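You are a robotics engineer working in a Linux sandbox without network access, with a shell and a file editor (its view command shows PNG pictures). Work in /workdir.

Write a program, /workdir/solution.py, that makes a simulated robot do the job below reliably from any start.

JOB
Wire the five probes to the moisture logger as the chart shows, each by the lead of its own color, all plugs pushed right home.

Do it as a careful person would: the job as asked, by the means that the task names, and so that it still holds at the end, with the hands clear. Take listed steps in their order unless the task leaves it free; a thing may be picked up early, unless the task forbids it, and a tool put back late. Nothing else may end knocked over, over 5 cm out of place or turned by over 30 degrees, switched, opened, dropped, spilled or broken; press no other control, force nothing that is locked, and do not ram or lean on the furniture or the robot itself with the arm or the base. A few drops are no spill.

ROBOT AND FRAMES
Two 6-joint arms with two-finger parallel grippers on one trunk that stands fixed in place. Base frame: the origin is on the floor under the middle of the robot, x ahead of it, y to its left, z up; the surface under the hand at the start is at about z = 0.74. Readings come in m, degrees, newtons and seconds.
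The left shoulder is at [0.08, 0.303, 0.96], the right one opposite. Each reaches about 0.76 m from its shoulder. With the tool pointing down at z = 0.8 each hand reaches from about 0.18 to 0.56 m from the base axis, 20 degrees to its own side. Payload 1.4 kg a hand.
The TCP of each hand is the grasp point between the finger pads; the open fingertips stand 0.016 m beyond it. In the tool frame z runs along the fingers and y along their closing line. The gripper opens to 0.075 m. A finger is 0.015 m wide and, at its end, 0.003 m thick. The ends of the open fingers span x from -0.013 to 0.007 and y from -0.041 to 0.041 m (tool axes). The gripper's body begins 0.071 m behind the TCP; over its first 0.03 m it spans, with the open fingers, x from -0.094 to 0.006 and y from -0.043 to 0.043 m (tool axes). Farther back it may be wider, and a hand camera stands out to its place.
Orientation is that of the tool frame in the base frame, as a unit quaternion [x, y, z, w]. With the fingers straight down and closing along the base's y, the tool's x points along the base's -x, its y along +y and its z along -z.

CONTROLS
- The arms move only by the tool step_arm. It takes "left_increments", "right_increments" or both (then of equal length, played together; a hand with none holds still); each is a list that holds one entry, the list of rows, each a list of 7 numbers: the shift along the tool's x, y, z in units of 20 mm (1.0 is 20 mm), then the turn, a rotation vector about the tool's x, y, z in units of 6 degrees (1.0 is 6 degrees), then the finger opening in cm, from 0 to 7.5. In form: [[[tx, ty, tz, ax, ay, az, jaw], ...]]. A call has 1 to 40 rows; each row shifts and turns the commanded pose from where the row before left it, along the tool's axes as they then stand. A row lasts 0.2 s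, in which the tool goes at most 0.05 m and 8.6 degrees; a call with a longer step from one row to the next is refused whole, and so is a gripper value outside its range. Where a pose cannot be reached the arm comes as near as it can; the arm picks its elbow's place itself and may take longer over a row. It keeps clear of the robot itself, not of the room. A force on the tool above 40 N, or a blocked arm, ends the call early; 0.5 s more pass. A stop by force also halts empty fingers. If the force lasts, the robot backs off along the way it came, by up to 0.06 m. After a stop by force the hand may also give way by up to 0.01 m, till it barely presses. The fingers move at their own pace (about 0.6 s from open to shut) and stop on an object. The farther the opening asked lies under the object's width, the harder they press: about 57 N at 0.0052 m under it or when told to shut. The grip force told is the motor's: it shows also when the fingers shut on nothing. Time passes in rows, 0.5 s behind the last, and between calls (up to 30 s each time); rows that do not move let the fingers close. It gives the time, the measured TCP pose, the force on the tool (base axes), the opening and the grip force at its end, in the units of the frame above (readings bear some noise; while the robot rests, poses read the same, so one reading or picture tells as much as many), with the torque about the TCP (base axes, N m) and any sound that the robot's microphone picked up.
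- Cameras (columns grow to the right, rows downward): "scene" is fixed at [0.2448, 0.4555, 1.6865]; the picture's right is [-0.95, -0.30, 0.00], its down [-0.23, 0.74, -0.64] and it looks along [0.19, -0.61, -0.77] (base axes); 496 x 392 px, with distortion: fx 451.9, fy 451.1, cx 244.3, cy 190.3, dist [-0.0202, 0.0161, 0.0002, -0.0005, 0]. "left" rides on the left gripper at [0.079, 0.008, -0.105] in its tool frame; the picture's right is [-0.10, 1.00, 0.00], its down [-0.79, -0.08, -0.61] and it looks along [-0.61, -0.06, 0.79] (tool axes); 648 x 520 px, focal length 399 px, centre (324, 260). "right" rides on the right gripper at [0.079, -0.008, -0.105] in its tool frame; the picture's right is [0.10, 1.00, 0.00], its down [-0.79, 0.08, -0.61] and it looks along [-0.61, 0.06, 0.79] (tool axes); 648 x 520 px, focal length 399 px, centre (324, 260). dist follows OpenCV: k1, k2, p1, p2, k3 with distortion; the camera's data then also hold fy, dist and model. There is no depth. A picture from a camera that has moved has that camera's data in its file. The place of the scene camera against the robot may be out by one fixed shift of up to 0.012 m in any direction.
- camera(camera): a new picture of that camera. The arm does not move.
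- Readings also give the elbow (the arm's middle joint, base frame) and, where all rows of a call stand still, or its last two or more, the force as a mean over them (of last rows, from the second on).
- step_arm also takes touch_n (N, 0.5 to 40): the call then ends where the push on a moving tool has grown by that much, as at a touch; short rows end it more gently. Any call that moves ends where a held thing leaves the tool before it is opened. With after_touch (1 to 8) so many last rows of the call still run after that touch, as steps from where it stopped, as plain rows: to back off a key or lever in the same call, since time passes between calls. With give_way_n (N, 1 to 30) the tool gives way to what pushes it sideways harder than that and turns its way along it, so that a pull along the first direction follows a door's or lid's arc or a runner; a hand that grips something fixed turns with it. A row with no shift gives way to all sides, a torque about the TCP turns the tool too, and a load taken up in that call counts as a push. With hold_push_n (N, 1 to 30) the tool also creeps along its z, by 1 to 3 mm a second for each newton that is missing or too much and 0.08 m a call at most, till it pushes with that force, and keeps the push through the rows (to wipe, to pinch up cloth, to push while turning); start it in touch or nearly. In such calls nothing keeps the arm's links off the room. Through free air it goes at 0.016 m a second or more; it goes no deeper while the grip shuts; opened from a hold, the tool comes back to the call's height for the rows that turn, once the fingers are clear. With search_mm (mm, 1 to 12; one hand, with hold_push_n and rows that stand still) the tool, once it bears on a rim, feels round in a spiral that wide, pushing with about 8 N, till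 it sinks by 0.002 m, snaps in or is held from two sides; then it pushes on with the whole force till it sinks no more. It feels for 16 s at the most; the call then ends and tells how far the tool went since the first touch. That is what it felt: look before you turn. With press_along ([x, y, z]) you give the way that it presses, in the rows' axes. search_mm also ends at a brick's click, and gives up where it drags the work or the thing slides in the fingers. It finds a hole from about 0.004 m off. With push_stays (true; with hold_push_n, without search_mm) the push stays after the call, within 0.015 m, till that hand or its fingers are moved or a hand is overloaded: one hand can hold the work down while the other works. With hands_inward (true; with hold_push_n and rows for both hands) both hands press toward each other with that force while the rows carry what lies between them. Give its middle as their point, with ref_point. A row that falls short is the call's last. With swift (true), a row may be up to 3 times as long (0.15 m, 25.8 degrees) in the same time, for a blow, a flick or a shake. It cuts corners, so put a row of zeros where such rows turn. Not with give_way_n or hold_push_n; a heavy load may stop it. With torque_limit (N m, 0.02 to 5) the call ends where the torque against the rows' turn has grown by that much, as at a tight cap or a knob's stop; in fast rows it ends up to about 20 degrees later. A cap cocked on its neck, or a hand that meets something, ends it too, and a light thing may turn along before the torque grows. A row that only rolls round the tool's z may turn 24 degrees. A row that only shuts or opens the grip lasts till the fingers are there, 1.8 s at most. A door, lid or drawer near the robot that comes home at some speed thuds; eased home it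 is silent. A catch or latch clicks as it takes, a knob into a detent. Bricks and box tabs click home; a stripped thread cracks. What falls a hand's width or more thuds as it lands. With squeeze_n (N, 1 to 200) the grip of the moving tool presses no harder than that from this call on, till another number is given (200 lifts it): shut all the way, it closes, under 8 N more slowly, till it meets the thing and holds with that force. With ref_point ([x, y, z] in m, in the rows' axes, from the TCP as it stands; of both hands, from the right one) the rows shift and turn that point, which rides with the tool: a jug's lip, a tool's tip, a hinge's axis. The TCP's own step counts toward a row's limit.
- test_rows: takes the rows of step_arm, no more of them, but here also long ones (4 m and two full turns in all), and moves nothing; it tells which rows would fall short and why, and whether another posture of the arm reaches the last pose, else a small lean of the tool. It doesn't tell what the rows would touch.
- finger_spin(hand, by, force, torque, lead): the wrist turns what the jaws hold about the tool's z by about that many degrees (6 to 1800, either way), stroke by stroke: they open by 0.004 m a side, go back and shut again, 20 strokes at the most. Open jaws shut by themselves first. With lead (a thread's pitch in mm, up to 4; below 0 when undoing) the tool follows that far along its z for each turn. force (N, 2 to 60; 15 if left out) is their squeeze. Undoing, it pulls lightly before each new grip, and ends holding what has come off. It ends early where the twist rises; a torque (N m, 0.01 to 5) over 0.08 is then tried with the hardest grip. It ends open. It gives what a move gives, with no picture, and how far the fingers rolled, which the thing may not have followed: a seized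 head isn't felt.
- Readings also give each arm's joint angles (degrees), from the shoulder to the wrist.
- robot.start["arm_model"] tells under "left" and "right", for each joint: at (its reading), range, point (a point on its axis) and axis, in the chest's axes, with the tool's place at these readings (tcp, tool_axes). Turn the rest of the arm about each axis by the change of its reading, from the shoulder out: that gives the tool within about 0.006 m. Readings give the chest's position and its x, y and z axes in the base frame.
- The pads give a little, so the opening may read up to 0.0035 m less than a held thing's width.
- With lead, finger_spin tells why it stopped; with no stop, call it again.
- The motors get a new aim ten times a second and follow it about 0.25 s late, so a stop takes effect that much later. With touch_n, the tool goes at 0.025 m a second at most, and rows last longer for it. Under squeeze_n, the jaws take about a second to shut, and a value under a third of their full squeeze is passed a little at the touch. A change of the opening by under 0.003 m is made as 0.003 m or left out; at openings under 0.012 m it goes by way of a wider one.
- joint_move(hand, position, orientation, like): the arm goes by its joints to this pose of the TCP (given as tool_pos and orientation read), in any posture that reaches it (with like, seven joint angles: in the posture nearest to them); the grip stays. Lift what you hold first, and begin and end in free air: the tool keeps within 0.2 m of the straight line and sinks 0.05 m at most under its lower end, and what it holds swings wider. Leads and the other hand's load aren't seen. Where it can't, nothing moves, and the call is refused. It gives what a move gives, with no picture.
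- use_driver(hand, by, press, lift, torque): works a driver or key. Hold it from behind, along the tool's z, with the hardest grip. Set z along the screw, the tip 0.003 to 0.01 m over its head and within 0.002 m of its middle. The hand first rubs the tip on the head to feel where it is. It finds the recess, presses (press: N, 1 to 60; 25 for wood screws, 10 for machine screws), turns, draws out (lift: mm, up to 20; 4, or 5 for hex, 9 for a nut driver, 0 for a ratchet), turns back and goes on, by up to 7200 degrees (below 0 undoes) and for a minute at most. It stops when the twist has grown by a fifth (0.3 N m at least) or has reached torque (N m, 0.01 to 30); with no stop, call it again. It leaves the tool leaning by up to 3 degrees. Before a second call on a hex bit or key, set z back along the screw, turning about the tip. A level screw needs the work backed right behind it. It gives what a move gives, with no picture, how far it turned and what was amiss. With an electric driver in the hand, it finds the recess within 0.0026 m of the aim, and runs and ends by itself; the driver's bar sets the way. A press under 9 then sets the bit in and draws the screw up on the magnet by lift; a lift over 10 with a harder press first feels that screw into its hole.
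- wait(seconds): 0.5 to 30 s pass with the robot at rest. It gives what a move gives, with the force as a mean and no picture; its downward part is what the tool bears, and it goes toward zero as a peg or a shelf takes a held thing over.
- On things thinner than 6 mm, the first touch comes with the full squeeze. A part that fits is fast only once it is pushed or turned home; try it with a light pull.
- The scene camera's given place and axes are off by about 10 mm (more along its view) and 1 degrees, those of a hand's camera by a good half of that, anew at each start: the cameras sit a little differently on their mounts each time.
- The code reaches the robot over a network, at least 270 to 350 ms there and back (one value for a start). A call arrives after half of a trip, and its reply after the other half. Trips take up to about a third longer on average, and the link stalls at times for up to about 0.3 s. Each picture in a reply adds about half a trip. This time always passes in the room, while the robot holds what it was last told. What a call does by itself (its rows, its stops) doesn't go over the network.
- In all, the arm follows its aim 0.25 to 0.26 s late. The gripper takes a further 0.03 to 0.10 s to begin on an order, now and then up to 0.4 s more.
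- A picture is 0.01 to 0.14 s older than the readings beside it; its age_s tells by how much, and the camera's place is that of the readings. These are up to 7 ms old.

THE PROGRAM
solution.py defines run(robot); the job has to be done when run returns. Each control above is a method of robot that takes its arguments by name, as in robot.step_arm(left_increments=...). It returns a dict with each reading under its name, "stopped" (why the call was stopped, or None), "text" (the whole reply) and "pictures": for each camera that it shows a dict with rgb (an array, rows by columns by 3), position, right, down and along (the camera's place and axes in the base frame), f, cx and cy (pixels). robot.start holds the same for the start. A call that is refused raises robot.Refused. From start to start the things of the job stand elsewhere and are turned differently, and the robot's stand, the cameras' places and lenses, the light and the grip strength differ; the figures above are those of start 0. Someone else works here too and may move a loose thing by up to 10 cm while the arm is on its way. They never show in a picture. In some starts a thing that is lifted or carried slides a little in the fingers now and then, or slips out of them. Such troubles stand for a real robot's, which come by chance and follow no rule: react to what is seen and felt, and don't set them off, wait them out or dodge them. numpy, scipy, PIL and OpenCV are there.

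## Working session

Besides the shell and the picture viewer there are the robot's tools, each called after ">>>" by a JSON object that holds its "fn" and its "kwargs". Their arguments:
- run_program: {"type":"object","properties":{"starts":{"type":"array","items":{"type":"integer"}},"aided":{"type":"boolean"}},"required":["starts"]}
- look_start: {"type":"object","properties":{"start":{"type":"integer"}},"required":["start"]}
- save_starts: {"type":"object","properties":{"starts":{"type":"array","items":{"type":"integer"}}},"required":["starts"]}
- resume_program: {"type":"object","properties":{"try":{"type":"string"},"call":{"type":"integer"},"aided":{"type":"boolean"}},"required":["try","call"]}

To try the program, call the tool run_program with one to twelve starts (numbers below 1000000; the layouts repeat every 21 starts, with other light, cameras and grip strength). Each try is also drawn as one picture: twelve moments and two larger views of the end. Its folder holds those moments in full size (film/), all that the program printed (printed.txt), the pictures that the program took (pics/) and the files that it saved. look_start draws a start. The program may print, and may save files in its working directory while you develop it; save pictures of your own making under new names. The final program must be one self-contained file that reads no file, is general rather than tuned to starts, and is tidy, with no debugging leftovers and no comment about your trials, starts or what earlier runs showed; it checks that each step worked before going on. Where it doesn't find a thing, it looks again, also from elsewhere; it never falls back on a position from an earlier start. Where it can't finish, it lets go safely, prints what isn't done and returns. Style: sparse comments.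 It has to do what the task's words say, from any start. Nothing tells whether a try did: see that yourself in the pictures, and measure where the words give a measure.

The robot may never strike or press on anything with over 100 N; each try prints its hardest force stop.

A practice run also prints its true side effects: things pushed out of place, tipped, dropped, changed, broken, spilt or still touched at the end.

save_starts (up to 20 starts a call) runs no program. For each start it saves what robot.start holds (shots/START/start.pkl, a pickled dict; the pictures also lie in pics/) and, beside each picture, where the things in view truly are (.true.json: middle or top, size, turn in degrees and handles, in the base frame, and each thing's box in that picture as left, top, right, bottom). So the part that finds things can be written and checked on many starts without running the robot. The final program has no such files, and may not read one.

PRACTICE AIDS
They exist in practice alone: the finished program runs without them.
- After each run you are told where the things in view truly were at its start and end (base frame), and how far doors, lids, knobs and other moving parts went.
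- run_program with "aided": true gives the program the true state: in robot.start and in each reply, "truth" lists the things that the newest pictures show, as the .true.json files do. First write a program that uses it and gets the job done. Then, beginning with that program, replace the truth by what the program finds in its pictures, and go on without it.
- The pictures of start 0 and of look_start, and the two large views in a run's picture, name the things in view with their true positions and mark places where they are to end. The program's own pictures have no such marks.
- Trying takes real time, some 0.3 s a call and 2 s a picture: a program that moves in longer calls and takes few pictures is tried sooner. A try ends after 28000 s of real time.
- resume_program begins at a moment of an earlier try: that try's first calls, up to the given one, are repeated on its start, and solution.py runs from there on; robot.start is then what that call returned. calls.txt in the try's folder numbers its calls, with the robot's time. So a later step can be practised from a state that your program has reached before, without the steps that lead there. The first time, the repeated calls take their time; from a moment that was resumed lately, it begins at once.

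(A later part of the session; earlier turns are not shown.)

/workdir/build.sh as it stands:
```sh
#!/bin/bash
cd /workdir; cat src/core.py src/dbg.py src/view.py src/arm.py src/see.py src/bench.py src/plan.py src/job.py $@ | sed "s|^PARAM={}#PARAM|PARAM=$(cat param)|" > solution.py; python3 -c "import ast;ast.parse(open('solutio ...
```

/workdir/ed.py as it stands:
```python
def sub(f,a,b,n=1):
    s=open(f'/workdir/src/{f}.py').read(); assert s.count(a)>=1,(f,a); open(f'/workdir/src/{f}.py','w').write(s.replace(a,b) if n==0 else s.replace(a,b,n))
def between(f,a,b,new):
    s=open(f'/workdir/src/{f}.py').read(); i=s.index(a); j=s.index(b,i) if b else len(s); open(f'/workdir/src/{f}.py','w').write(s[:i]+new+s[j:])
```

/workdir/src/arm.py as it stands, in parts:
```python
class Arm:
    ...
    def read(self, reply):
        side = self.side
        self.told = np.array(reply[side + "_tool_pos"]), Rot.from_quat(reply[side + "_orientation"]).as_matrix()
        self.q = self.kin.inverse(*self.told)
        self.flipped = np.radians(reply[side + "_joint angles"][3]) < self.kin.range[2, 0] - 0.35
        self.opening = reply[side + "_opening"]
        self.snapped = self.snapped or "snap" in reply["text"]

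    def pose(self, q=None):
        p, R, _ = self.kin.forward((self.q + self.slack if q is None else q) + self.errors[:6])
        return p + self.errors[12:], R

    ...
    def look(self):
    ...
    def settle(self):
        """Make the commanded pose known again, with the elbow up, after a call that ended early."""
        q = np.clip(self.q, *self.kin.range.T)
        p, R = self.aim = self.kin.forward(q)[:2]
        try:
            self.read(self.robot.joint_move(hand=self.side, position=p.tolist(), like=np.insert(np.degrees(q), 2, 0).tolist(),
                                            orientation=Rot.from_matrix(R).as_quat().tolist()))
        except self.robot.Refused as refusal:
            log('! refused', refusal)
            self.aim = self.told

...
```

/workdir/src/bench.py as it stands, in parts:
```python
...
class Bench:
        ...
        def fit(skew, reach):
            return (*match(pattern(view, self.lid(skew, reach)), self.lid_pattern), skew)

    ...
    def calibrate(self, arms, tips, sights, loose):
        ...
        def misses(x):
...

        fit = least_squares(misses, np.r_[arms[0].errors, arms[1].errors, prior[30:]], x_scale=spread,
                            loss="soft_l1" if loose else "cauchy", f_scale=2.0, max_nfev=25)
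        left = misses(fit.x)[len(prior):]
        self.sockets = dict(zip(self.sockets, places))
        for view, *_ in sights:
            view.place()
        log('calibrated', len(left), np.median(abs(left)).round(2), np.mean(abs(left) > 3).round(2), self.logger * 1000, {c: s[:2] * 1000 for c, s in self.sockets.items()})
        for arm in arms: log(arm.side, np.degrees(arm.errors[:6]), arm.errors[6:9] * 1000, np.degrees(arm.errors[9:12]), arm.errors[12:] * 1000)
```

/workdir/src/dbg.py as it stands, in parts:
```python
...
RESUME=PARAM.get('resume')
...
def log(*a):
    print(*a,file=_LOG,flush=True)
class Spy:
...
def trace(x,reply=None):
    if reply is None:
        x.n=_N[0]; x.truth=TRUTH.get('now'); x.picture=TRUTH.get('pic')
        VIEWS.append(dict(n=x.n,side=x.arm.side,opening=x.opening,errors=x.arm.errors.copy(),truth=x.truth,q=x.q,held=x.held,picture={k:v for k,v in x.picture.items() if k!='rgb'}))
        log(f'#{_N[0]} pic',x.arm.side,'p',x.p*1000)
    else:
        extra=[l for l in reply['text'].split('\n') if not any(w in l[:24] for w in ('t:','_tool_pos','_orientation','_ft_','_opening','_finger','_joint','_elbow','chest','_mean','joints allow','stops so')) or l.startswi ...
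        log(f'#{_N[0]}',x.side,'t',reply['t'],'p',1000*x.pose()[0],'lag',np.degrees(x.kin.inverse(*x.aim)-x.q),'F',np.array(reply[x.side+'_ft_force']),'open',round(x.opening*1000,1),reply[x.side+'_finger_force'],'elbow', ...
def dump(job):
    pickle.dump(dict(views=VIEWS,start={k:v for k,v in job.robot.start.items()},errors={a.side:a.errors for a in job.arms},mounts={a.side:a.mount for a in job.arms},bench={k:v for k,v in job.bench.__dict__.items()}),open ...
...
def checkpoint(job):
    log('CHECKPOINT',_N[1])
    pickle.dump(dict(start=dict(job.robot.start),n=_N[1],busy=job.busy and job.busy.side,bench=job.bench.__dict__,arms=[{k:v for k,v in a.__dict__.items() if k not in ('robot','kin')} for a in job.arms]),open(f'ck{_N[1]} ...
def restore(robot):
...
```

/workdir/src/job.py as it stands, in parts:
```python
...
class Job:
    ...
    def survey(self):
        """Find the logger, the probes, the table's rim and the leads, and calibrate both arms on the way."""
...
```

```bash
cd /workdir; sed -n 1,340p src/job.py
```

```text
class Unfinished(Exception):
    pass


class Job:
    def __init__(self, robot):
        self.robot = robot
        self.arms = [Arm(robot, side) for side in ("left", "right")]
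        self.bench = Bench()
        self.busy = None

    def park(self, arm):
        outward = heading(60 * arm.sign)
        p = arm.base + 0.3 * outward + 1.05 * UP
        arm.travel(p, arm.upright(p, -outward, 25))

    def use(self, arm):
        if self.busy not in (None, arm):
            self.park(self.busy)
            arm.settle()
        self.busy = arm
        return arm

    def nearest(self, point):
        return min(self.arms, key=lambda arm: norm(arm.base - flat(point)) - 0.06 * (arm is self.busy))

    def glance(self, target, distance=0.3, roll=0, arm=None):
        """A picture from above the target, or None if no arm gets there."""
        arm = arm or self.nearest(target)
        inward = unit(arm.base - flat(target))
        for lean, extra in sorted(itertools.product(range(0, 55, 6), range(-100, 101, 20)),
                                  key=lambda c: c[0] + abs(c[1]) / 2):
            R = arm.upright(target, turn(UP * np.radians(roll + extra)) @ inward, lean)
            eye, axes = arm.eye(np.zeros(3), R)
            sight = axes @ unit([0, -0.3, 1])
            p = target - sight * max(distance, (0.9 + eye[2] - target[2]) / max(-sight[2], 0.3)) - eye
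            if arm.margin(p, R) > 4:
                self.use(arm).travel(p, R, 7.5)
                return arm.look()
        return None

    def survey(self):
        """Find the logger, the probes, the table's rim and the leads, and calibrate both arms on the way."""
        bench, sights, tips = self.bench, [], []

        def note(view):
            if view is not None:
                sights.append((view, find_rings(view), find_sockets(view, 0.12), []))

        self.use(self.arms[1])
        for arm in self.arms:
            for bearing, radius, lean in ((50, 0.3, 3), (30, 0.42, 10), (0, 0.42, 10), (0, 0.23, 0),
                                          (-40, 0.29, 3), (-32, 0.42, 10)):
                outward = heading(bearing * arm.sign)
                p = arm.base + radius * outward + UP
                self.use(arm).travel(p, arm.upright(p, -outward, lean))
                note(arm.look())
        for attempt in range(6):
            points = max((view.on_plane(rings, PORT_Z) for view, rings, *_ in sights[::-1]),
                         key=lambda points: len(points) + 10 * (row_of_ports(points) is not None))
            if row_of_ports(points) is not None:
                bench.set_ports(points[row_of_ports(points)])
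                break
            if len(points):
                note(self.glance(np.median(points, axis=0), 0.36, (0, 40, -40)[attempt % 3]))
        else:
            raise Unfinished("the logger was not found")
        ports = bench.ports()
        main = self.nearest(ports[2])
        for arm in sorted(self.arms, key=lambda arm: arm is main):
            if arm is main:
                shots = [(ports[0], 0.24, 70), (ports[1], 0.22, 10), (ports[2] + [0.06, 0, 0], 0.32, 0),
                         (ports[3], 0.22, -20), (ports[4], 0.24, -75)]
            else:
                end = ports[0 if arm.sign > 0 else 4]
                shots = [(end + [0.05, 0, 0], 0.3, 50), (end, 0.28, 0), (end + [0.1, 0.1 * arm.sign, 0], 0.28, -60)]
            for shot in [(ports[2] + [0.1, 0.48 * arm.sign, 0], 0.38, 0)] + shots:
                note(self.glance(*shot, arm))
            own = [view for view, *_ in sights if view.arm is arm]
            pixels = find_fingertips(own)
            if pixels is not None:
                tips.append((own[0], pixels))
        for roll, aside in itertools.product((40, -40, 0), (0, -0.28, 0.28)):
            if bench.guess_sockets(sights):
                break
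            note(self.glance(ports[2] + [0.12, aside, 0], 0.26, roll))
        else:
            raise Unfinished("not every probe was found")
        for loose in (True, False):
            bench.calibrate(self.arms, tips, sights, loose)
        views = [view for view, *_ in sights]
        bench.map_table(views)
        for colour in COLOURS:
            bench.plugs[colour] = merge_plugs(views, colour, bench)
            for view, _, _, plugs in sights:
                plugs += [(colour, view.project(centre)) for centre, *_ in find_plugs(view, colour, bench)]
        bench.calibrate(self.arms, tips, sights, False)
        bench.map_table(views)
        lid = bench.lid()
        bench.lid_pattern = pattern(max(views, key=lambda view: view.shows(lid).mean() - norm(view.origin - ports[2]) / 2), lid)
        for colour in COLOURS:
            bench.plugs[colour] = merge_plugs(views, colour, bench)
            bench.cords[colour] = trace_cord(find_cord(views, colour, bench, TABLE + 0.009, 0.6), None)[0]
            bench.places[colour] = [centre for centre, _ in bench.plugs[colour]] or list(bench.cords[colour][::50])
        for view in views:
            bench.note(view)
        self.study_chart(main)

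    def study_chart(self, arm):
        for aside, lean in itertools.product((0, 0.15, -0.15, 0.3, -0.3), (38, 46)):
            outward = unit(flat(self.bench.ports()[2]) + [0.4, aside, 0] - arm.base)
            p = arm.base + 0.36 * outward + 1.05 * UP
            self.use(arm).travel(p, arm.upright(p, -outward, lean), 0)
            self.bench.wiring = read_chart(arm.look())
            if self.bench.wiring:
                return
        raise Unfinished("the chart could not be read")

    def inspect(self, target, distance=0.3, rolls=(0,)):
        views = list(filter(None, (self.glance(target, distance, roll) for roll in rolls)))
        for view in views:
            self.bench.note(view)
        return views

    def spot_plugs(self, colour, views):
        bench = self.bench
        bench.plugs[colour] = merge_plugs(views, colour, bench)[:2 if bench.anchor(colour) is None else 1]
        bench.places[colour] = [centre for centre, _ in bench.plugs[colour]] or bench.places[colour]
        log('located', colour, *[str(c * 1000) + str(a[:2] * 100) for c, a in bench.plugs[colour]], len(views), 'views', views and true_all(views[0], colour, self))
        return views

    def locate(self, colour):
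        """Look for the loose plugs of a lead where they are expected."""
        views = []
        for target in self.bench.places[colour]:
            if not any(self.bench.shown(view, target + circle(0.04, 8)).mean() > 0.7 for view in views):
                views += self.inspect(target)
        return self.spot_plugs(colour, views)

    def traced(self, colour, views):
        """A cord's points, directions and ways; a loose lead is first taken to lie flat on the table."""
        anchor = self.bench.anchor(colour)
        for top, least in ((TABLE + 0.009, 0.6), (0.93, 1.0))[anchor is not None:]:
            cord, axes, way = trace_cord(find_cord(views, colour, self.bench, top, least), anchor)
            if way.max(initial=0) > 0.25:
                break
        return cord, axes, way

    def search(self, colour):
        """Follow the cord of a lead in pictures from three sides: from where it is expected, else all over the table."""
        bench, views, visited = self.bench, [], []
        anchor, known, middle = bench.anchor(colour), bench.places[colour], at_height(bench.ports()[2], TABLE)
        if anchor is None:
            grid = [middle + [x, y, 0] for x in (0, 0.27) for y in np.arange(-0.5, 0.51, 0.25)]
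            targets = known + sorted(grid, key=lambda place: norm(place - (known + [middle])[0]))
        else:
            targets = [anchor + 0.25 * (place - anchor) for place in known[:1]] + [anchor] + known + list(anchor + circle(0.15, 4))
        while targets and (anchor is None or len(views) < 9):
            target = targets.pop(0)
            if distances(flat(target), visited) < 0.08:
                continue
            visited.append(flat(target))
            first = self.inspect(target, 0.38)
            if first and cord_mask(first[0], colour).sum() > 150:
                views = views[-6:] + first + self.inspect(target, 0.38, (80, -80))
                cord, _, way = self.traced(colour, views)
                log('  traced', colour, [view.n for view in views], len(way), way.max(initial=0).round(2))
                enough = 0.36 if len(views) < 9 else 0.1 if bench.plugs[colour] else 0.25
                if len(way) and (way.max() > enough if anchor is None else
                                 way.max() > 0.38 or bench.mapped(bench.ground, cord[way.argmax()]) < 0.008):
                    break
                targets[:0] = cord[np.argsort(way)[-1:]]
        return self.spot_plugs(colour, views)

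    def seat_costs(self, colour, end):
        """For each arm: the cost of plugging into that hole, and the best angle between the plug and the fingers."""
        hole = self.bench.hole(colour, end)
        return {arm: min((plan_seat(arm, self.bench, hole, held_at(angle - 4), heading(0))[0] + (angle - 19) ** 2 / 30, angle)
                         for angle in range(22, 44, 3)) for arm in self.arms}

    def seats(self, colour, end):
        """For each arm: the usual cost of standing a plug up and plugging it into that hole."""
        hole = self.bench.hole(colour, end)
        return {arm: cost + (plan_pivot(arm, self.bench, colour, 78, goal, hole)[0] if cost < np.inf else 0)
                for arm, (cost, goal) in self.seat_costs(colour, end).items()}

    def plan_plugging(self, colour, end):
        """The best way to pick up a plug of a lead and to stand it up for that hole: extra cost, grasp and angle."""
        bench, best = self.bench, (np.inf, None, None)
        usual = min(*self.seats(colour, end).values(), 30)
        for arm, (seat, goal) in self.seat_costs(colour, end).items():
            for centre, axis in bench.plugs[colour]:
                grasp = plan_grasp(arm, bench, one_rod(centre, axis), PLUG, PIN_FIRST_ANGLES)
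                cost = seat + grasp.cost - usual
                if cost < best[0]:
                    cost += plan_pivot(arm, bench, colour, angle_of(gripped(grasp)), goal, centre)[0]
                    log('    option', arm.side, centre * 1000, 'seat', round(seat, 1), goal, 'grasp', round(grasp.cost, 1), 'usual', round(usual, 1), 'extra', round(cost, 1))
                    if cost < best[0]:
                        best = cost, grasp, goal
        return best

    def plan_put_down(self, arm, colour, end, plug):
        plan = plan_lay if self.bench.anchor(colour) is None else plan_place
        return plan(arm, self.bench, colour, plug, self.seats(colour, end))

    def plan_by_plug(self, colour, end):
        """The best grasp of a plug or its neck for moving a lead."""
        best = np.inf, Grasp(np.inf)
        kinds = (PLUG, PLUG_ANGLES), (NECK, NECK_ANGLES)
        for kind, arm, (centre, axis) in itertools.product(kinds, self.arms, self.bench.plugs[colour]):
            grasp = plan_grasp(arm, self.bench, one_rod(centre, axis), *kind)
            if grasp.cost < best[0]:
                cost = grasp.cost + self.plan_put_down(arm, colour, end, gripped(grasp)).cost
                log('  by plug', arm.side, centre * 1000, *np.round([grasp.cost, cost], 1))
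                if cost < best[0]:
                    best = cost, grasp
        return best[1]

    def plan_by_cord(self, colour, end, clouds, traced):
        """The best grasp of the cord for moving a lead, the way along the cord to it, and how to lay the lead out."""
        bench, anchor, best = self.bench, self.bench.anchor(colour), (np.inf, Grasp(np.inf), None, None)
        rods, ways = cord_rods(bench, colour, clouds, *traced)
        for arm in self.arms:
            grasp = plan_grasp(arm, bench, rods, CORD, CORD_ANGLES)
            if grasp.arm:
                lay = (self.plan_put_down(arm, colour, end, None) if anchor is None else
                       plan_draw(arm, bench, colour, end, ways[grasp.which], np.sign(grasp.tilt[0, 0]), self.seats(colour, end)))
                log('  by cord', arm.side, grasp.centre * 1000, *np.round([grasp.cost, lay.cost, ways[grasp.which]], 2))
                if grasp.cost + lay.cost < best[0]:
                    best = grasp.cost + lay.cost, grasp, ways[grasp.which], lay
        return best[1:]

    def sight_rod(self, view, colour, grasp, cord):
        """The middle and the axis of the plug or the piece of cord that is about to be grasped, or None."""
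        if grasp.part is CORD:
            across = np.cross(UP, grasp.axis)
            shift = cord_shift(view, colour, grasp.centre + cord, across)
            return None if shift is None else (grasp.centre + shift * across, grasp.axis)
        seen = [plug[:2] for plug in find_plugs(view, colour, self.bench)
                if plug[1] @ grasp.axis > 0.7 and norm(plug[0] - grasp.centre) < 0.02]
        return min(seen, key=lambda plug: norm(plug[0] - grasp.centre), default=None)

    def approach(self, grasp, colour):
        """Come down over a plug or a cord, looking at it twice. Gives the grasp as it then stands, or None."""
        bench, arm, cord = self.bench, self.use(grasp.arm), self.bench.cords[colour] - grasp.centre
        spot = grasp.centre - grasp.part.setback * grasp.axis
        doubts, tries = (sum(norm(place - spot) < 0.015 for place in places) for places in (bench.doubted, bench.tried))
        arm.settle()
        for gap, go in ((HOVER, arm.travel), (0.024, arm.move)):
            p, R = grasp_pose(grasp.centre, grasp.axis, grasp.part, grasp.tilt)
            arm.jaw = 100 * grasp.opening
            go(p - gap * R[:, 2], R)
            view = arm.look()
            seen = self.sight_rod(view, colour, grasp, cord[lengths(cord - 0.006 * UP) < 0.02])
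            log('  seen', view.n, seen and ((seen[0] - grasp.centre) * 1000, seen[1][:2] * 100))
            if seen:
                grasp = grasp._replace(centre=seen[0], axis=seen[1])
            if gap == HOVER and not (seen or doubts) and view.shows(grasp.centre + np.outer([-0.022, 0, 0.022], grasp.axis)).all():
                bench.doubted.append(spot)
                return None
            if gap == HOVER and grasp.part is PLUG and tries < 2 and crowding(view, grasp.centre, grasp.axis) > 0.16:
                log('! crowded')
                bench.tried.append(spot)
                return None
            if arm.margin(*grasp_pose(grasp.centre, grasp.axis, grasp.part, grasp.tilt)) < -1:
                alike = grasp.angles[np.cos(np.radians(grasp.angles[:, 0])) * grasp.tilt[0, 0] > 0]
                grasp = plan_grasp(arm, bench, one_rod(grasp.centre, grasp.axis), grasp.part, alike)
                log('! replan', round(grasp.cost, 1))
                if grasp.arm is None:
                    bench.tried.append(spot)
                    return None
        return grasp

    def pinch(self, grasp, lift):
        """Set the fingers down round a part of a lead, shut them and lift it. False if they then hold nothing."""
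        arm, part = grasp.arm, grasp.part
        p, R = grasp_pose(grasp.centre, grasp.axis, part, grasp.tilt)
        p = p + (0.008 * abs(grasp.tilt[0, 1]) - 0.002) * grasp.axis * (part is PLUG)
        # A leaning hand shuts toward its lower finger, which stays where it stands on the table.
        p = p + R[:, 1] * np.clip(0.9 * R[2, 1], -0.5, 0.5) * min(grasp.opening / 2 - part.radius, 0.009)
        arm.move(p - 0.014 * R[:, 2], R, rest=1)
        if norm(np.cross(arm.pose()[0] - p, R[:, 2])) > 0.002:
            arm.inch(arm.joints(p - 0.012 * R[:, 2], R) - arm.q - arm.slack, 2)
        arm.move(p - 0.004 * UP, R, 0.006)
        if arm.pose()[0][2] < p[2] - 0.002:
            arm.move(p - 0.01 * UP, R, 0.006, 1)
        for _ in range(3 if grasp.centre[2] < TABLE + 0.008 else 0):
            if arm.rise(-0.004 - 0.004 * (abs(R[2, 1]) > 0.2)) > -0.002:
                break
        log('  off', R.T @ (arm.pose()[0] - p) * 1000)
        if abs(R[2, 1]) > 0.1 and part is not PLUG:
            arm.grip(1.25, squeeze_n=20)
            arm.rise(-0.006)
            log('  off2', R.T @ (arm.pose()[0] - p) * 1000, arm.look().n)
        arm.grip(0, squeeze_n=20)
        arm.grip(0, 2, squeeze_n=part.squeeze)
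        log('  off3', R.T @ (arm.pose()[0] - p) * 1000)
        if arm.holds(part):
            arm.move(p - lift * R[:, 2], R, 0.015)
        log('  holds', arm.holds(part), arm.opening)
        return arm.holds(part)

    def pick_up(self, planned, colour):
        """Take a lead by a plug or by its cord. Gives the grasp as it was made, or None."""
        log('grasp', planned.arm.side, planned.part.radius, planned.centre * 1000, 'cost', round(planned.cost, 1), Rot.from_matrix(planned.tilt).as_euler('ZXY', degrees=True), planned.opening)
        bench, arm, grasp = self.bench, planned.arm, self.approach(planned, colour)
        if grasp is None:
            return None
        lift = HOVER if grasp.part is PLUG or bench.anchor(colour) is None else 0.02
        if self.pinch(grasp, lift) and (grasp.part is not CORD or pinched_colour(arm.look()) in (colour, None)):
            bench.expect(colour, *bench.places[colour])
            arm.tether = bench.anchor(colour)
            return grasp
        bench.tried.append(planned.centre - planned.part.setback * planned.axis)
        self.let_go(arm, -1.4 * arm.pose()[1][:, 2])
        return None

    def let_go(self, arm, away=UP):
        arm.held = arm.tether = None
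        arm.grip(2.4)
        p, R = arm.pose()
        arm.move(p + 0.05 * away, R, 0.012, 0)

    def lower(self, arm):
        """Bring what the arm may still hold down to just over whatever stands below it."""
        p, R = arm.pose()
        places = p - np.outer(np.arange(0, p[2] - TABLE - 0.045, 0.01), UP)
        if arm.holds() and len(places):
            free = (hand_room(self.bench, hand_at(places, R, 0.024)) > 0.03) & (arm.margin(places, R) > 0)
            arm.move(places[max(np.cumprod(free).sum() - 1, 0)], R, 0.015)

    def leave(self, arm, colour, places):
        """Let go of a lead, which is to lie at these places, or else somewhere under the hand."""
        if places is None:
            self.lower(arm)
        self.bench.expect(colour, *([arm.tip()] + self.bench.places[colour][:2] if places is None else places))
        self.let_go(arm)
```

```bash
cd /workdir; sed -n 341,700p src/job.py
```

```text
    def convey(self, arm, *stages):
        """Follow lists of poses, the last one, which lays the lead down, slowly. False if the lead is lost or caught."""
        for poses in stages:
            step = 0.01 if poses is stages[-1] else 0.022
            track = [pose for a, b in zip([arm.pose()] + poses, poses) for pose in arm.line(a, b, step)]
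            if not (arm.follow(track, 4) and arm.holds()):
                log('! LOST')
                return False
        return True

    def hoist(self, arm, lay):
        """Lift a loose lead till it hangs clear of everything, swing it over and let it down."""
        p, first = arm.pose()[0] + 0.08 * UP, lay.poses[0][0]
        top, over = (hanging_pose(arm, at_height(point, HOIST_Z), lay.roll)[0] for point in (p, first))
        log('hoist', lay.line[0] * 1000, lay.line[-1] * 1000, round(lay.cost, 1), np.degrees([roll_of(arm), lay.roll]))
        return self.convey(arm, glide(arm, (p, roll_of(arm)), (at_height(p, HOIST_Z), lay.roll), 16),
                           glide(arm, (top, lay.roll), (over, lay.roll), int(8 + 45 * norm(over - top))),
                           glide(arm, (over, lay.roll), (first, lay.roll), 8), lay.poses)

    def draw_out(self, arm, anchor, way, lay):
        """Lift the held cord round its seated plug, neither taut nor slack, and lay the loose plug down."""
        reach, dome = min(way, 0.55 * way + 0.1), []
        ends = (np.r_[arm.pose()[0], roll_of(arm)], np.r_[lay.poses[0][0], lay.roll])
        for *point, roll in np.linspace(*ends, 24):
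            offset = flat(point - anchor)
            offset *= min(0.8 * reach / max(norm(offset), 0.01), 1)
            dome.append(hanging_pose(arm, anchor + offset + np.sqrt(reach ** 2 - offset @ offset) * UP, roll))
        log('draw', lay.line[3] * 1000, round(lay.cost, 1), np.degrees([ends[0][3], lay.roll]))
        return self.convey(arm, dome, lay.poses)

    def put_down(self, arm, colour, end, plug):
        """Lay the plug that the arm may still hold beside the logger."""
        lay = self.plan_put_down(arm, colour, end, plug) if arm.holds() else Lay(np.inf)
        log('put down', round(lay.cost, 1), lay.poses and (lay.line[0] * 1000, (lay.line[0] - lay.line[1])[:2] * 4000))
        done = False
        if lay.poses and self.bench.anchor(colour) is None:
            done = self.hoist(arm, lay)
        elif lay.poses:
            (p, R), = lay.poses
            done = (arm.travel(p + lay.line[1] - lay.line[0] + 0.06 * UP, R) and arm.move(p + 0.02 * UP, R, rest=0)
                    and arm.move(p, R, 0.008))
        self.leave(arm, colour, lay.line[1:2] if done else None)

    def move_by_plug(self, colour, end, planned):
        grasp = self.pick_up(planned, colour)
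        if grasp:
            self.put_down(grasp.arm, colour, end, gripped(grasp))

    def move_by_cord(self, colour, planned, way, lay):
        arm, anchor = planned.arm, self.bench.anchor(colour)
        if not self.pick_up(planned, colour):
            return
        if anchor is None:
            self.leave(arm, colour, lay.line[[9, 14]] if self.hoist(arm, lay) else None)
        else:
            self.leave(arm, colour, lay.line[3:4] if self.draw_out(arm, anchor, way, lay) else None)

    def drag(self, arm, lay):
        """Set the shut fingertips down behind a cord and draw them over the table."""
        log('drag', arm.side, lay.line * 1000, round(lay.cost, 1), 'lean', np.degrees(np.arccos(-lay.poses[0][1][2, 2])).round())
        p, R = lay.poses[0]
        self.bench.tried.append(lay.line[0])
        self.use(arm).settle()
        if not arm.travel(p + 0.03 * UP, R, 2.4):
            return
        arm.grip(0, 2)
        log("  look", arm.look().n)
        arm.move(p + 0.002 * UP, R, 0.008)
        for _ in range(6):
            if arm.rise(-0.004) > -0.002:
                break
        sink = (arm.pose()[0][2] - p[2] - 0.01) * UP
        arm.follow([pose for (a, A), (b, B) in zip(lay.poses, lay.poses[1:]) for pose in arm.line((a + sink, A), (b + sink, B), 0.007)])
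        log("  look", arm.look().n)
        p, R = arm.pose()
        arm.move(p - 0.06 * R[:, 2], R, 0.012, 0)

    def sight_plug(self, arm, colour):
        """How the plug sits in the fingers, looked at from more than one place if need be; None if it is gone."""
        for _ in range(3):
            if not arm.holds(PLUG):
                break
            plug = find_held(arm.look(), colour)
            if plug is not None:
                return plug
            p, R = arm.pose()
            arm.move(p + 0.03 * UP + 0.03 * unit(arm.base - flat(p)), R)
        return None

    def lever(self, arm, wall, held, goal, lever):
        """One stroke against a wall with the plug held loosely. Gives the pose at its end, or None."""
        inward, shares = wall[1], np.linspace(0, 1, 13)
        p, R = pivot_path(wall, held, goal, shares, lever)
        go = arm.move if norm(arm.pose()[0] - p[0]) < 0.1 else arm.travel
        if not (go(p[0] - 0.02 * inward + 0.06 * UP, R[0]) and arm.move(p[0] - 0.012 * inward, R[0], 0.015, 0)):
            return None
        arm.grip(0, 2, squeeze_n=1)
        # The arm yields like a spring, so it is aimed beyond the path by as much as it falls short.
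        beyond, step = 0.002, 0.008
        for stage in (np.arange(7), np.arange(7, 13), [12, 12], [12, 12], [12, 12]):
            lead = beyond + step * np.minimum(np.arange(1, len(stage) + 1) / 2, 1)
            if not (arm.follow(list(zip(p[stage] + np.outer(lead, inward), R[stage]))) and arm.holds(PLUG)):
                break
            end, k, beyond = arm.pose(), stage[-1], lead[-1]
            step = np.clip((p[k] - end[0] + (R[k] - end[1]) @ PINCH) @ inward, -0.006, 0.006)
            log('  stage', np.round([1000 * beyond, 1000 * step, np.degrees(np.arcsin(-end[1][:, 2] @ inward))], 1))
            if k == 12 and step < 0.0015:
                break
        end = arm.pose()
        arm.move(end[0] - 0.01 * inward, end[1], 0.01, 0)
        arm.grip(0, 2, squeeze_n=200)
        arm.move(end[0] - 0.03 * inward + 0.065 * UP, end[1])
        return end

    def stand_up(self, arm, colour, held, goal):
        """Lever the plug against a wall until it points nearly along the fingers."""
        plug, wall, deeper = find_held(arm.look(), colour, held - 8, held + 8) or held_at(held), None, 0
        for stroke in range(4):
            last, wall = wall, plan_pivot(arm, self.bench, colour, held, goal, arm.pose()[0])[1]
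            if wall is None or not arm.holds(PLUG):
                break
            deeper *= last is not None and norm(flat(wall[0] - last[0])) < 0.04
            log('wall', wall[0] * 1000, wall[1][:2] * 100, wall[2], 'goal', goal, 'deeper', round(deeper * 1000, 1))
            end = self.lever(arm, (wall[0] + deeper * wall[1], *wall[1:]), held, goal, norm(plug[0] - PINCH))
            plug = self.sight_plug(arm, colour)
            if plug is None or angle_of(plug) < goal + 7 + 2 * stroke:
                break
            held = angle_of(plug) + 4
            if end is None or stroke > 0:
                self.bench.stalled.append(wall[0])
            if end is not None:
                deeper = np.clip((end[0] + end[1] @ plug[0] - wall[0]) @ wall[1] + PIN_RADIUS, -0.004, 0.03)
        arm.held = plug
        return plug is not None and 3 < angle_of(plug) < 46

    def sight_hole(self, arm, colour, end, trail, used):
        """Hold the plug upright over its hole. Gives the hole's place and the pattern round it, or None."""
        bench = self.bench
        for attempt in range(3):
            hole = bench.hole(colour, end)
            cost, R = plan_seat(arm, bench, hole, arm.held, trail, used)
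            if cost == np.inf or not arm.travel(hole + 0.026 * UP - R @ arm.held[0], R):
                break
            view, angle = arm.look(), angle_of(arm.held)
            bench.note(view)
            plug = find_held(view, colour, -10, 54)
            if plug is not None and plug[2] > arm.held[2] - 0.3:
                arm.held = plug
            if abs(angle_of(arm.held) - angle) > 2.5 and not attempt:
                continue
            seen = find_hole(view, hole, 0.012) if norm(bench.hole(colour, end) - hole) < 0.008 else None
            log('  hole', view.n, None if seen is None else (seen - hole) * 1000, 'seat', round(cost, 1), 'roll', np.degrees(roll_of(arm)).round(), true_held(view, colour))
            if seen is not None:
                return seen, hole_pattern(view, seen, 0.018, 0.002 + (PORT_RADIUS if end == "port" else SOCKET_RADIUS))
            arm.move(hole + 0.12 * UP - R @ arm.held[0], R)
            bench.note(arm.look())
            if norm(bench.hole(colour, end) - hole) < 0.004:
                break
        return None

    def insert(self, arm, colour, hole, patch):
        """Set the pin down, see how far off the hole it is and set it down again, till it sinks in; then push it home."""
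        R = arm.pose()[1]
        away = unit(flat(hole - arm.eye(*arm.pose())[0]))
        aside = np.cross(UP, away)

        def offset():
            view = arm.look()
            score, shift = match(hole_pattern(view, hole, 0.028), patch)
            miss = view.on_plane(view.project(arm.tip()), hole[2]) - hole - 0.0003 * np.r_[shift, 0]
            log('  offset', view.n, np.array([miss @ away, miss @ aside]) * 1000, 'score', round(float(score), 2), 'shift', shift * 0.3, 'tip', (arm.tip() - hole) * 1000, true_held(view, colour))
            return miss

        arc, target = arm.jacobian()[:, 1], hole + 0.003 * away + 0.002 * aside
        arm.move(target + 0.01 * arc / arc[2] - R @ arm.held[0], R, 0.008)
        arm.snapped, level, near = False, None, 0
        for _ in range(7):
            if not arm.holds(PLUG):
                return False
            if level:
                arm.steer(target)
            arm.touch_down(level or hole[2], bool(level))
            miss, z = offset(), arm.tip()[2]
            level = z if level is None or abs(z - level - 0.001) < 0.003 or z > level else level
            if abs(miss @ aside) < 0.0025 and miss @ away < 0.0025:
                if 0.0006 < norm(miss) < 0.0025:
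                    arm.press(-4 * UP - 2 * unit(miss))
                arm.press(-12 * UP, 3)
                log('  pressed', round((arm.tip()[2] - level) * 1000, 1))
                if arm.snapped or (arm.tip()[2] < level - 0.0035 and offset() @ away < -0.003):
                    return self.push_home(arm, hole, away, level)
                arm.press(-UP, 2)
                miss = offset()
                if arm.tip()[2] < level - 0.0015 and miss @ away < -0.0025:
                    return self.push_home(arm, hole, away, level)
                near += norm(miss) < 0.0012
            target = arm.tip() - miss + 0.0004 * min(near, 4) * turn(UP * 2.4 * near) @ away
            arm.rise(level + 0.005 - arm.tip()[2] + 0.01 * (miss @ away < -0.006))
        return False

    def push_home(self, arm, hole, away, level):
        """Push ever harder, rocking the plug, until it snaps in. Where it sticks part way, grip it anew."""
        pivot, aside = hole - 0.004 * UP, np.cross(UP, away)
        rocks = ((21, -3, 0), (25, -3, 0), (25, -6, 0), (25, 0, 0), (25, 3, 0), (25, -9, 0), (25, -4, 4), (25, -4, -4),
                 (25, -12, 0), (29, -6, 0), (33, -3, 0), (36, 0, 0))
        for _ in range(3):
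            for force in (16, 21):
                if not arm.snapped:
                    arm.press(-force * UP, 2)
                    log('  push', force, 0, 0, arm.snapped)
            p, R = arm.pose()
            for force, a, b in rocks:
                if arm.snapped or not arm.holds(PLUG):
                    break
                tilt = turn(np.radians(a) * aside + np.radians(b) * away)
                arm.press(-force * UP, 2, arm.joints(pivot + tilt @ (p - pivot), tilt @ R))
                log('  push', force, a, b, arm.snapped)
            arm.press(0 * UP, 2)
            log('  pushed', arm.snapped, 'depth', round((level - arm.tip()[2]) * 1000, 1))
            if arm.snapped or arm.tip()[2] > level - 0.005 or not arm.holds(PLUG):
                break
            arm.grip(1.9, 2)
            arm.grip(0, 3)
        return arm.snapped

    def seat(self, arm, colour, end, trail):
        """Insert the held plug; if that fails, see anew how it sits in the fingers and try from another side."""
        used = []
        while len(used) < 4 and arm.holds(PLUG):
            sighted = self.sight_hole(arm, colour, end, trail, used)
            used.append(arm.pose()[1][:, 0])
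            if sighted is None:
                continue
            if self.insert(arm, colour, *sighted):
                return True
            p, R = arm.pose()
            arm.move(p + 0.03 * UP, R, 0.006, 0)
            plug = self.sight_plug(arm, colour)
            if plug is None or not 3 < angle_of(plug) < 46:
                break
            arm.held = plug
        return False

    def plug_in(self, colour, end, planned, goal):
        arm, bench, grasp = planned.arm, self.bench, self.pick_up(planned, colour)
        if grasp is None:
            return
        trail, places = heading(0), []
        ready = self.stand_up(arm, colour, angle_of(gripped(grasp)), goal)
        if ready and bench.anchor(colour) is None:
            lay = plan_trail(arm, bench, colour, end, arm.held, self.seats(colour, other(end)))
            trail, places = unit(lay.line[1] - lay.line[0]), [lay.line[3]]
            ready = self.hoist(arm, lay)
        if ready and self.seat(arm, colour, end, trail):
            bench.seated.add((colour, end))
            bench.tried, bench.doubted, bench.stalled = [], [], []
            log('SEATED', colour, end)
            self.leave(arm, colour, places)
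        else:
            log('FAILED', colour, end)
            self.put_down(arm, colour, end, arm.held or gripped(grasp))
            self.inspect(bench.ports()[2])

    def advance(self, colour, end, limit):
        """Plug in if the cost of that is under the limit; else bring the lead to a better place and return False."""
        bench, clouds = self.bench, {}
        for look in (self.locate, self.search):
            views = look(colour)
            if look == self.search:
                clouds = {c: find_cord(views, c, bench) for c in COLOURS if c != colour}
            elif any(bench.near_arch(centre) for centre, _ in bench.plugs[colour]):
                continue
            bench.map_arches(clouds)
            cost, grasp, goal = self.plan_plugging(colour, end)
            log('plan', colour, end, round(cost, 1))
            if cost < limit:
                self.plug_in(colour, end, grasp, goal)
                return True
            grasp = self.plan_by_plug(colour, end)
            if grasp.cost < 18:
                self.move_by_plug(colour, end, grasp)
                return False
        traced, cord, drags = self.traced(colour, views), Grasp(np.inf), []
        if len(traced[0]):
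            bench.cords[colour] = traced[0]
            cord, way, lay = self.plan_by_cord(colour, end, clouds, traced)
            if bench.anchor(colour) is None and min(cord.cost + 4, grasp.cost) > 22:
                drags = [(arm, drag) for arm in self.arms for drag in [plan_drag(arm, bench, *traced)] if drag.poses]
        if drags:
            self.drag(*min(drags, key=lambda drag: drag[1].cost))
        elif cord.cost + 4 < grasp.cost:
            self.move_by_cord(colour, cord, way, lay)
        elif grasp.arm:
            self.move_by_plug(colour, end, grasp)
        return False

    def open_ends(self, colour):
        return [end for end in ENDS if (colour, end) not in self.bench.seated]

    def wire(self, colour):
        moves = 0
        for _ in range(10):
            if not self.open_ends(colour) or moves > 6:
                break
            checkpoint(self)
            try:
                moves = 0 if self.advance(colour, self.open_ends(colour)[0], 9 + 4 * moves) else moves + 1
            except (self.robot.Refused, ValueError) as trouble:
                log('! TROUBLE', __import__('traceback').format_exc())
                print(f"A try at the {colour} lead was broken off: {trouble}")
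                self.busy.settle()
                self.leave(self.busy, colour, None)
                moves += 1

    def order(self):
        """First the leads in front, whose places are needed; then those behind the cores, before cords arch over them."""
        def rank(colour):
            places = np.reshape(self.bench.places[colour] or [9, 9, 9], (-1, 3))
            ahead, aside = (places[:, :2] - self.bench.logger[:2]).mean(axis=0)
            return 100 + abs(aside) if ahead > 0.1 else 200 * ahead + min(self.plan_plugging(colour, ENDS[0])[0], 20)

        return sorted((colour for colour in COLOURS if self.open_ends(colour)), key=rank)

    def verify(self):
        """Look over all the holes; one that is empty in two pictures has lost its plug."""
        bench, views = self.bench, []
        for hole in sorted((bench.hole(*key) for key in bench.seated), key=lambda hole: hole[1]):
            if sum(view.shows(hole + circle(0.02, 8)).all() and norm(view.origin - hole) < 0.4 for view in views) < 2:
                views += self.inspect(hole + [0, 0.06, 0], 0.3, (25, -25))
        for (colour, end), count in collections.Counter(key for view in views for key in bench.empty_holes(view)).items():
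            log('! EMPTY', colour, end, count)
            if count > 1:
                bench.seated.remove((colour, end))
                bench.expect(colour, bench.hole(colour, end))


def run(robot):
    job = Job(Spy(robot)) if not RESUME else restore(robot)
    try:
        if not job.bench.wiring:
            job.survey()
        for _ in range(3):
            for colour in job.order():
                job.wire(colour)
            job.verify()
            if not any(map(job.open_ends, COLOURS)):
                break
    except (Unfinished, robot.Refused) as trouble:
        print("Stopped early:", trouble)
    finally:
        dump(job)
    job.park(job.busy)
    for colour in COLOURS:
        for end in job.open_ends(colour):
            print(f"Not done: the {colour} lead is not in its {end}.")
```

```bash
cd /workdir; cat > strip.py <<'EOF'
import re,ast,sys
parts=['core','view','arm','see','bench','plan','job']
s=''.join(open(f'src/{p}.py').read() for p in parts)
out=[]
for l in s.split('\n'):
    t=l.strip()
    if t.startswith(('log(','trace(','checkpoint(','for arm in arms: log(')): continue
    out.append(l)
s='\n'.join(out)
def rep(a,b):
    global s
    assert s.count(a)==1,(a,s.count(a))
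    s=s.replace(a,b)
rep(' as refusal:',':')
rep('job = Job(Spy(robot)) if not RESUME else restore(robot)','job = Job(robot)')
rep('        if not job.bench.wiring:\n            job.survey()\n','        job.survey()\n')
rep('    finally:\n        dump(job)\n','')
s=re.sub(r'\n{4,}','\n\n\n',s)
ast.parse(s)
open('final.py','w').write(s)
print(len(s.split('\n')),'lines')
EOF
python3 strip.py; python3 -m pyflakes final.py 2>&1 | head -20; grep -n "log(\|trace(\|Spy\|PARAM\|\.n\b" final.py; grep -n "log(.*arm.look" src/*.py
```

```text
2168 lines
python3.13: No module named pyflakes
178:        self.tone = np.log(cv2.GaussianBlur(self.rgb.astype(np.float32), (0, 0), 0.7) + 8)
752:    tint, light = np.clip(view.tint(colour), 0, 1), np.log(np.exp(view.bright) - 5)
src/job.py:296:            log('  off2', R.T @ (arm.pose()[0] - p) * 1000, arm.look().n)
src/job.py:407:        log("  look", arm.look().n)
src/job.py:414:        log("  look", arm.look().n)
```

```bash
cd /workdir; python3 - <<'EOF'
from ed import *
sub('job',"log('  off2', R.T @ (arm.pose()[0] - p) * 1000, arm.look().n)","log('  off2', R.T @ (arm.pose()[0] - p) * 1000)")
sub('job','        log("  look", arm.look().n)\n','',0)
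EOF
python3 - <<'EOF'
import re
s=open('/workdir/strip.py').read()
s=s.replace("s=re.sub(r'\\n{4,}'","rep('left = misses(fit.x)[len(prior):]','misses(fit.x)')\ns=re.sub(r'\\n{4,}'")
s+='''
tree=ast.parse(s)
for f in ast.walk(tree):
    if isinstance(f,ast.FunctionDef):
        st={n.id for n in ast.walk(f) if isinstance(n,ast.Name) and isinstance(n.ctx,ast.Store)}
        ld={n.id for n in ast.walk(f) if isinstance(n,ast.Name) and isinstance(n.ctx,ast.Load)}
        args={a.arg for a in f.args.args}
        u=(st|args)-ld-{'_','self'}
        if u: print('unused in',f.name,u)
names=[n.name for n in ast.walk(tree) if isinstance(n,(ast.FunctionDef,ast.ClassDef))]+[t.id for n in tree.body if isinstance(n,ast.Assign) for x in n.targets for t in ast.walk(x) if isinstance(t,ast.Name)]
for n in set(names):
    if len(re.findall(r'\\b'+n+r'\\b',s))<2: print('unused name',n)
print('longest line',max(map(len,s.split('\\n'))))
'''
open('/workdir/strip.py','w').write(s)
EOF
python3 strip.py; echo "{'limit':1300}" > param; ./build.sh; cp -r src old/src_053
```

```text
2168 lines
unused in survey {'plugs'}
unused in insert {'colour', 'score'}
unused in offset {'score'}
longest line 142
```

>>> {"fn": "run_program", "kwargs": {"starts": [116]}}

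```text
start 116: the program ran to its end; ended at 1692 s after 722 calls; force stops 0; side effects: none; picture: runs/053_start116/film.png
truly, at the start (base frame, m): blue probe lead middle [0.346, -0.53, 0.743]; blue probe plug middle [0.328, -0.404, 0.746], turned 4.0 degrees; blue probe plug middle [0.376, -0.406, 0.746], turned 28.0 degrees; green probe lead middle [0.714, -0.359, 0.743]; green probe plug middle [0.661, -0.243, 0.746], turned 176.0 degrees; green probe plug middle [0.707, -0.231, 0.746], turned -175.0 degrees; yellow probe lead middle [0.434, 0.064, 0.743]; yellow probe plug middle [0.401, 0.176, 0.746], turned 161.0 degrees; yellow probe plug middle [0.445, 0.195, 0.746], turned 28.0 degrees; white probe lead middle [0.707, -0.019, 0.743]; white probe plug middle [0.649, 0.095, 0.746], turned 176.0 degrees; white probe plug middle [0.695, 0.108, 0.746], turned -174.0 degrees; red probe lead middle [0.649, -0.569, 0.743]; red probe plug middle [0.641, -0.442, 0.746], turned 30.0 degrees; red probe plug middle [0.689, -0.448, 0.746], turned 161.0 degrees; moisture logger middle [0.375, -0.22, 0.762], turned -90.0 degrees
truly, at the end (base frame, m): blue probe lead middle [0.485, -0.084, 0.806]; blue probe plug middle [0.506, -0.099, 0.822], turned -18.0 degrees; blue probe plug middle [0.38, -0.13, 0.797], turned -57.0 degrees; green probe lead middle [0.466, -0.043, 0.825]; green probe plug middle [0.38, -0.175, 0.797], turned 57.0 degrees; green probe plug middle [0.508, 0.066, 0.822], turned -113.0 degrees; yellow probe lead middle [0.475, -0.297, 0.826]; yellow probe plug middle [0.38, -0.22, 0.798], turned -41.0 degrees; yellow probe plug middle [0.52, -0.371, 0.822], turned -31.0 degrees; white probe lead middle [0.476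, -0.394, 0.838]; white probe plug middle [0.38, -0.265, 0.797], turned -177.0 degrees; white probe plug middle [0.466, -0.508, 0.822], turned -179.0 degrees; red probe lead middle [0.5, -0.321, 0.841]; red probe plug middle [0.38, -0.31, 0.797], turned -63.0 degrees; red probe plug middle [0.517, -0.232, 0.822], turned -167.0 degrees; long walnut block middle [0.352, 0.645, 0.749], turned -91.0 degrees
```

```bash
cd /workdir; python3 dg.py 053_start116 | cut -c1-200
```

```text
== runs/053_start116
56 b (325,-408>88)(372,-410>86)v1 port:0.6 GR[0,0,15][-3,-1,1][-2,-2,1] 68 W|10|12 27 HO 27 H...ppp SEATED
105 b (350,-447>-103)v1 probe:0.7 GR[0,0,8][-3,3,2][-2,0,2] 74 W|10|11|17 29 W|10|10 24 24 H....pppppp SEATED
166 y (397,174>109)(441,192>113)v1 port:12.8 GR[180,8,-24][1,-6,1][1,-4,2] put[374,-401] HO
194 y (373,-438>113)v1 port:1.9 GR[24,0,15][-2,-1,1][-1,-3,1] 68 W|10|15|16 18 HO logger 18 H- logger 18 H...pp SEATED
246 y (400,-508>-100)v1 probe:50.7 GR[0,24,0][2,3,0][3,7,2] put[374,-453]
265 y (384,-422>-149)v1 probe:1.8 GR[0,0,0][2,1,3][2,0,3] 82 W|10|13|19 27 28 H....pp SEATED
316 g (659,-247>-76)(705,-235>103)v1 port:10.3 GR[0,16,0] unseen
321 g (660,-245>105)(707,-234>106)v1 port:16.9 GR[0,-24,0][-3,-1,2][-2,-4,5] put[374,-403] HO
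345 g (375,-431>107)v1 port:2.6 GR[12,0,8] unseen
350 g (376,-432>107)v1 port:2.6 GR[12,0,8][0,-2,2][0,-4,2] 74 W|10|14|20 20 HO 21 H...p SEATED
399 g (391,133>81)v1 probe:-0.6 GL[0,0,15][-3,-2,3][-2,-6,4] 67 W|10|16 19 22 23 H...pppppp SEATED
452 r (639,-443>81)(687,-449>82)v1 tr0.46 r (639,-448>80)(687,-454>80)v3 port:13.4 GR[180,16,0][0,-2,2][0,2,4] put[374,-403] HO
482 r (375,-432>106)v1 port:3.3 GR[12,0,8][-2,-2,2][-2,-3,2] 74 W|10|13|18 20 HO 20 H...pppppp SEATED
536 r (369,-598>-101)v1 probe:6.1 GR[12,0,0][0,1,2][0,3,2] 86 W|10|16|19 24 25 H..pppppp SEATED
581 w (641,89>105)(686,102>105)v1 port:inf GL[-18,-8,-33][5,1,5][5,0,6] put[388,-43] HO
606 w (393,12>-77)v1 port:2.6 GR[0,0,8][-1,0,1][0,1,2] 75 W|10|16|20 17 HO 17 H..pp SEATED
655 w (356,-577>-111)v1 probe:1.3 GR[-12,0,15][-2,1,1][-1,2,1] 71? W|10|14|20 22 19 H...ppp SEATED
```

View /workdir/runs/053_start116/film.png

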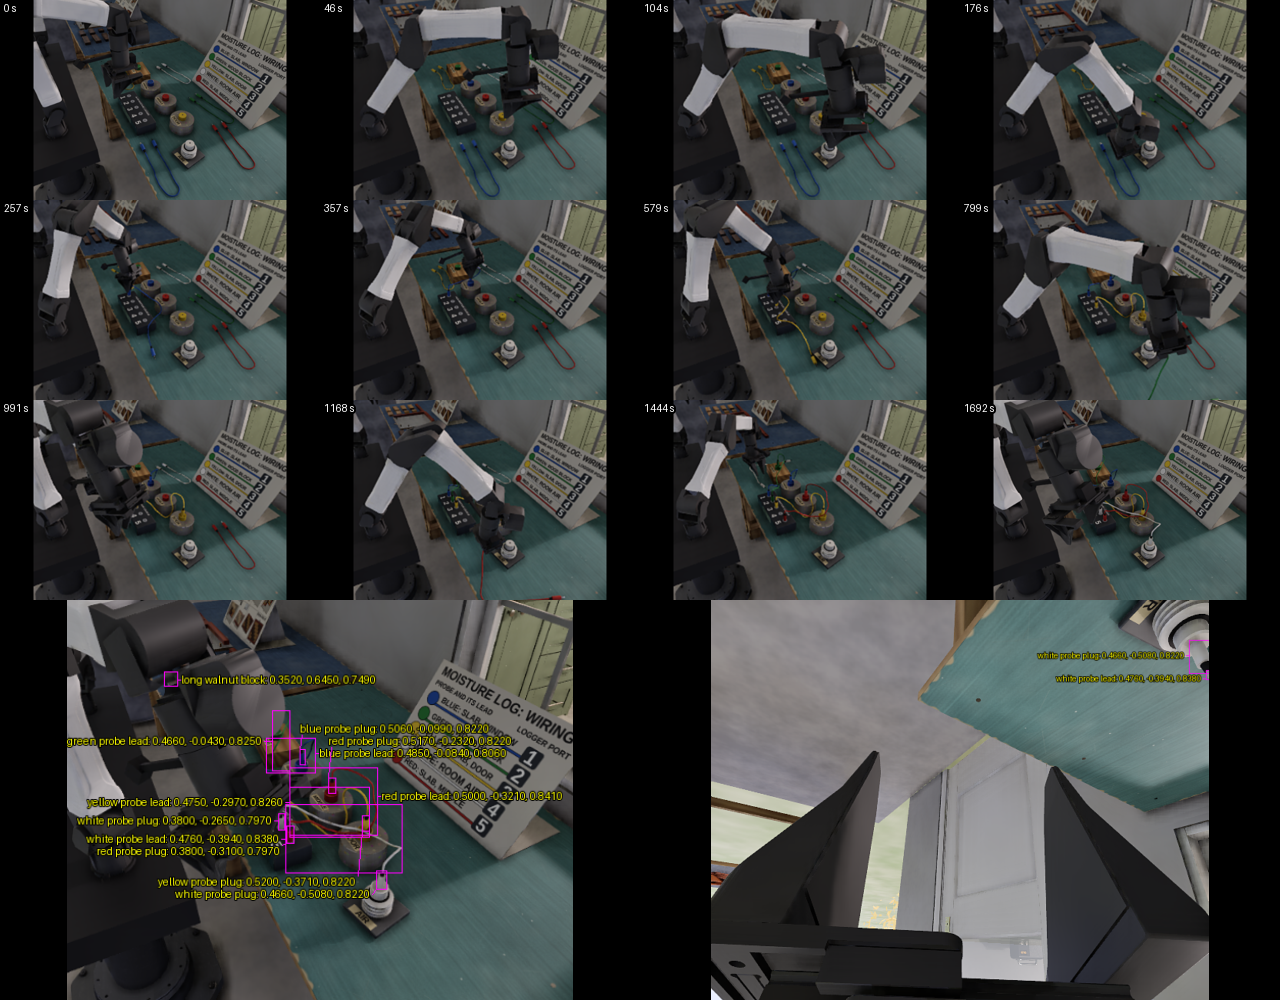

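```bash
cd /workdir; grep -n -B6 -A8 "LOGGER MOVED" runs/053_start116/log.txt | cut -c1-190; grep -c pic runs/053_start116/log.txt; grep "lid" runs/053_start116/log.txt | awk '{print $3}' | tr '\n' ' '
```

```text
350-#223 right t 549.7 p [ 390.4 -375.9 1019.3] lag [ 0.1  0.8  1.1 -0.6  0.2 -0.5] F [-0.7  0.2  0.9] open 11.9 58.9 elbow 90.4 90.4 
351-#224 right t 555.7 p [ 378.8 -203.9  904.8] lag [ 0.3  0.9  0.9 -0.8  0.3  0.4] F [-0.1 -0.9  2.3] open 11.9 59.1 elbow 106.9 106.9 
352-#225 right t 559.0 p [ 396.8 -209.8  852.1] lag [-0.   1.1  1.5  3.2  0.7 -0.6] F [0.1 0.2 2. ] open 11.9 59.0 elbow 114.1 114.0 
353-#226 pic right p [ 396.8 -209.8  852.1]
354-  lid 226 0.06 [-2.1 -8. ] share 0.62
355-  lid wide 0.47 [-1.4 20.2] -3
356:  LOGGER MOVED [  398.   -220.8 -1621.6]
357-  held 226 yellow alpha 18.5 [-0.3 -0.1] score 10.0 
358-  hole 226 None seat 1.5 roll -82.0 
359-#227 right t 562.8 p [ 375.1 -218.3  942.4] lag [-0.6 -0.8 -1.3  0.6  0.7 -0.3] F [-0.9  0.  -2.9] open 11.9 58.7 elbow 100.3 100.2 
360-#228 pic right p [ 374.5 -216.1  942.4]
361-  lid 228 0.05 [3.8 8. ] share 0.57
362-  lid wide 0.76 [  2.1 -19.8] 3
363:  LOGGER MOVED [  378.2  -223.  -1569.2]
364-#229 right t 567.6 p [ 372.2 -220.   846.6] lag [-0.5  1.4  0.  -0.4 -0.5 -0.7] F [-1.3  0.2  2.2] open 11.9 58.9 elbow 120.0 120.2 
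365-#230 pic right p [ 372.2 -220.   846.6]
366-  lid 230 0.65 [-1.3 -1.2] share 0.77
367-  held 230 yellow alpha 18.0 [-0.6  0. ] score 10.3 
368-  hole 230 [-0.4  1.8 -0. ] seat 1.7 roll -51.0 
369-#231 right t 570.0 p [ 382.8 -217.1  832.6] lag [-0.4  1.4 -1.3 -0.6 -0.4 -0.4] F [-6.4 -1.4 -0.4] open 11.9 59.2 elbow 119.2 119.2 
370-#232 right t 571.5 p [ 379.1 -217.4  822.6] lag [-0.2  2.  -0.2  0.1 -0.1 -0.2] F [-4.5 -1.2  5.2] open 11.9 58.5 elbow 119.2 119.2 
371-#233 right t 573.0 p [ 379.1 -217.3  822.3] lag [-0.   2.7 -0.2  0.1  0.   0.1] F [-5.9 -0.5  6.9] open 11.9 59.1 elbow 119.1 119.2 
148
0.78 0.77 0.76 0.7 0.39 0.39 0.67 0.78 0.79 0.89 0.73 0.74 0.61 0.73 0.06 0.47 0.05 0.76 0.65 0.6 0.73 0.73 0.6 0.72 0.7 0.51 0.46 0.6 0.63 0.47 0.58 
```

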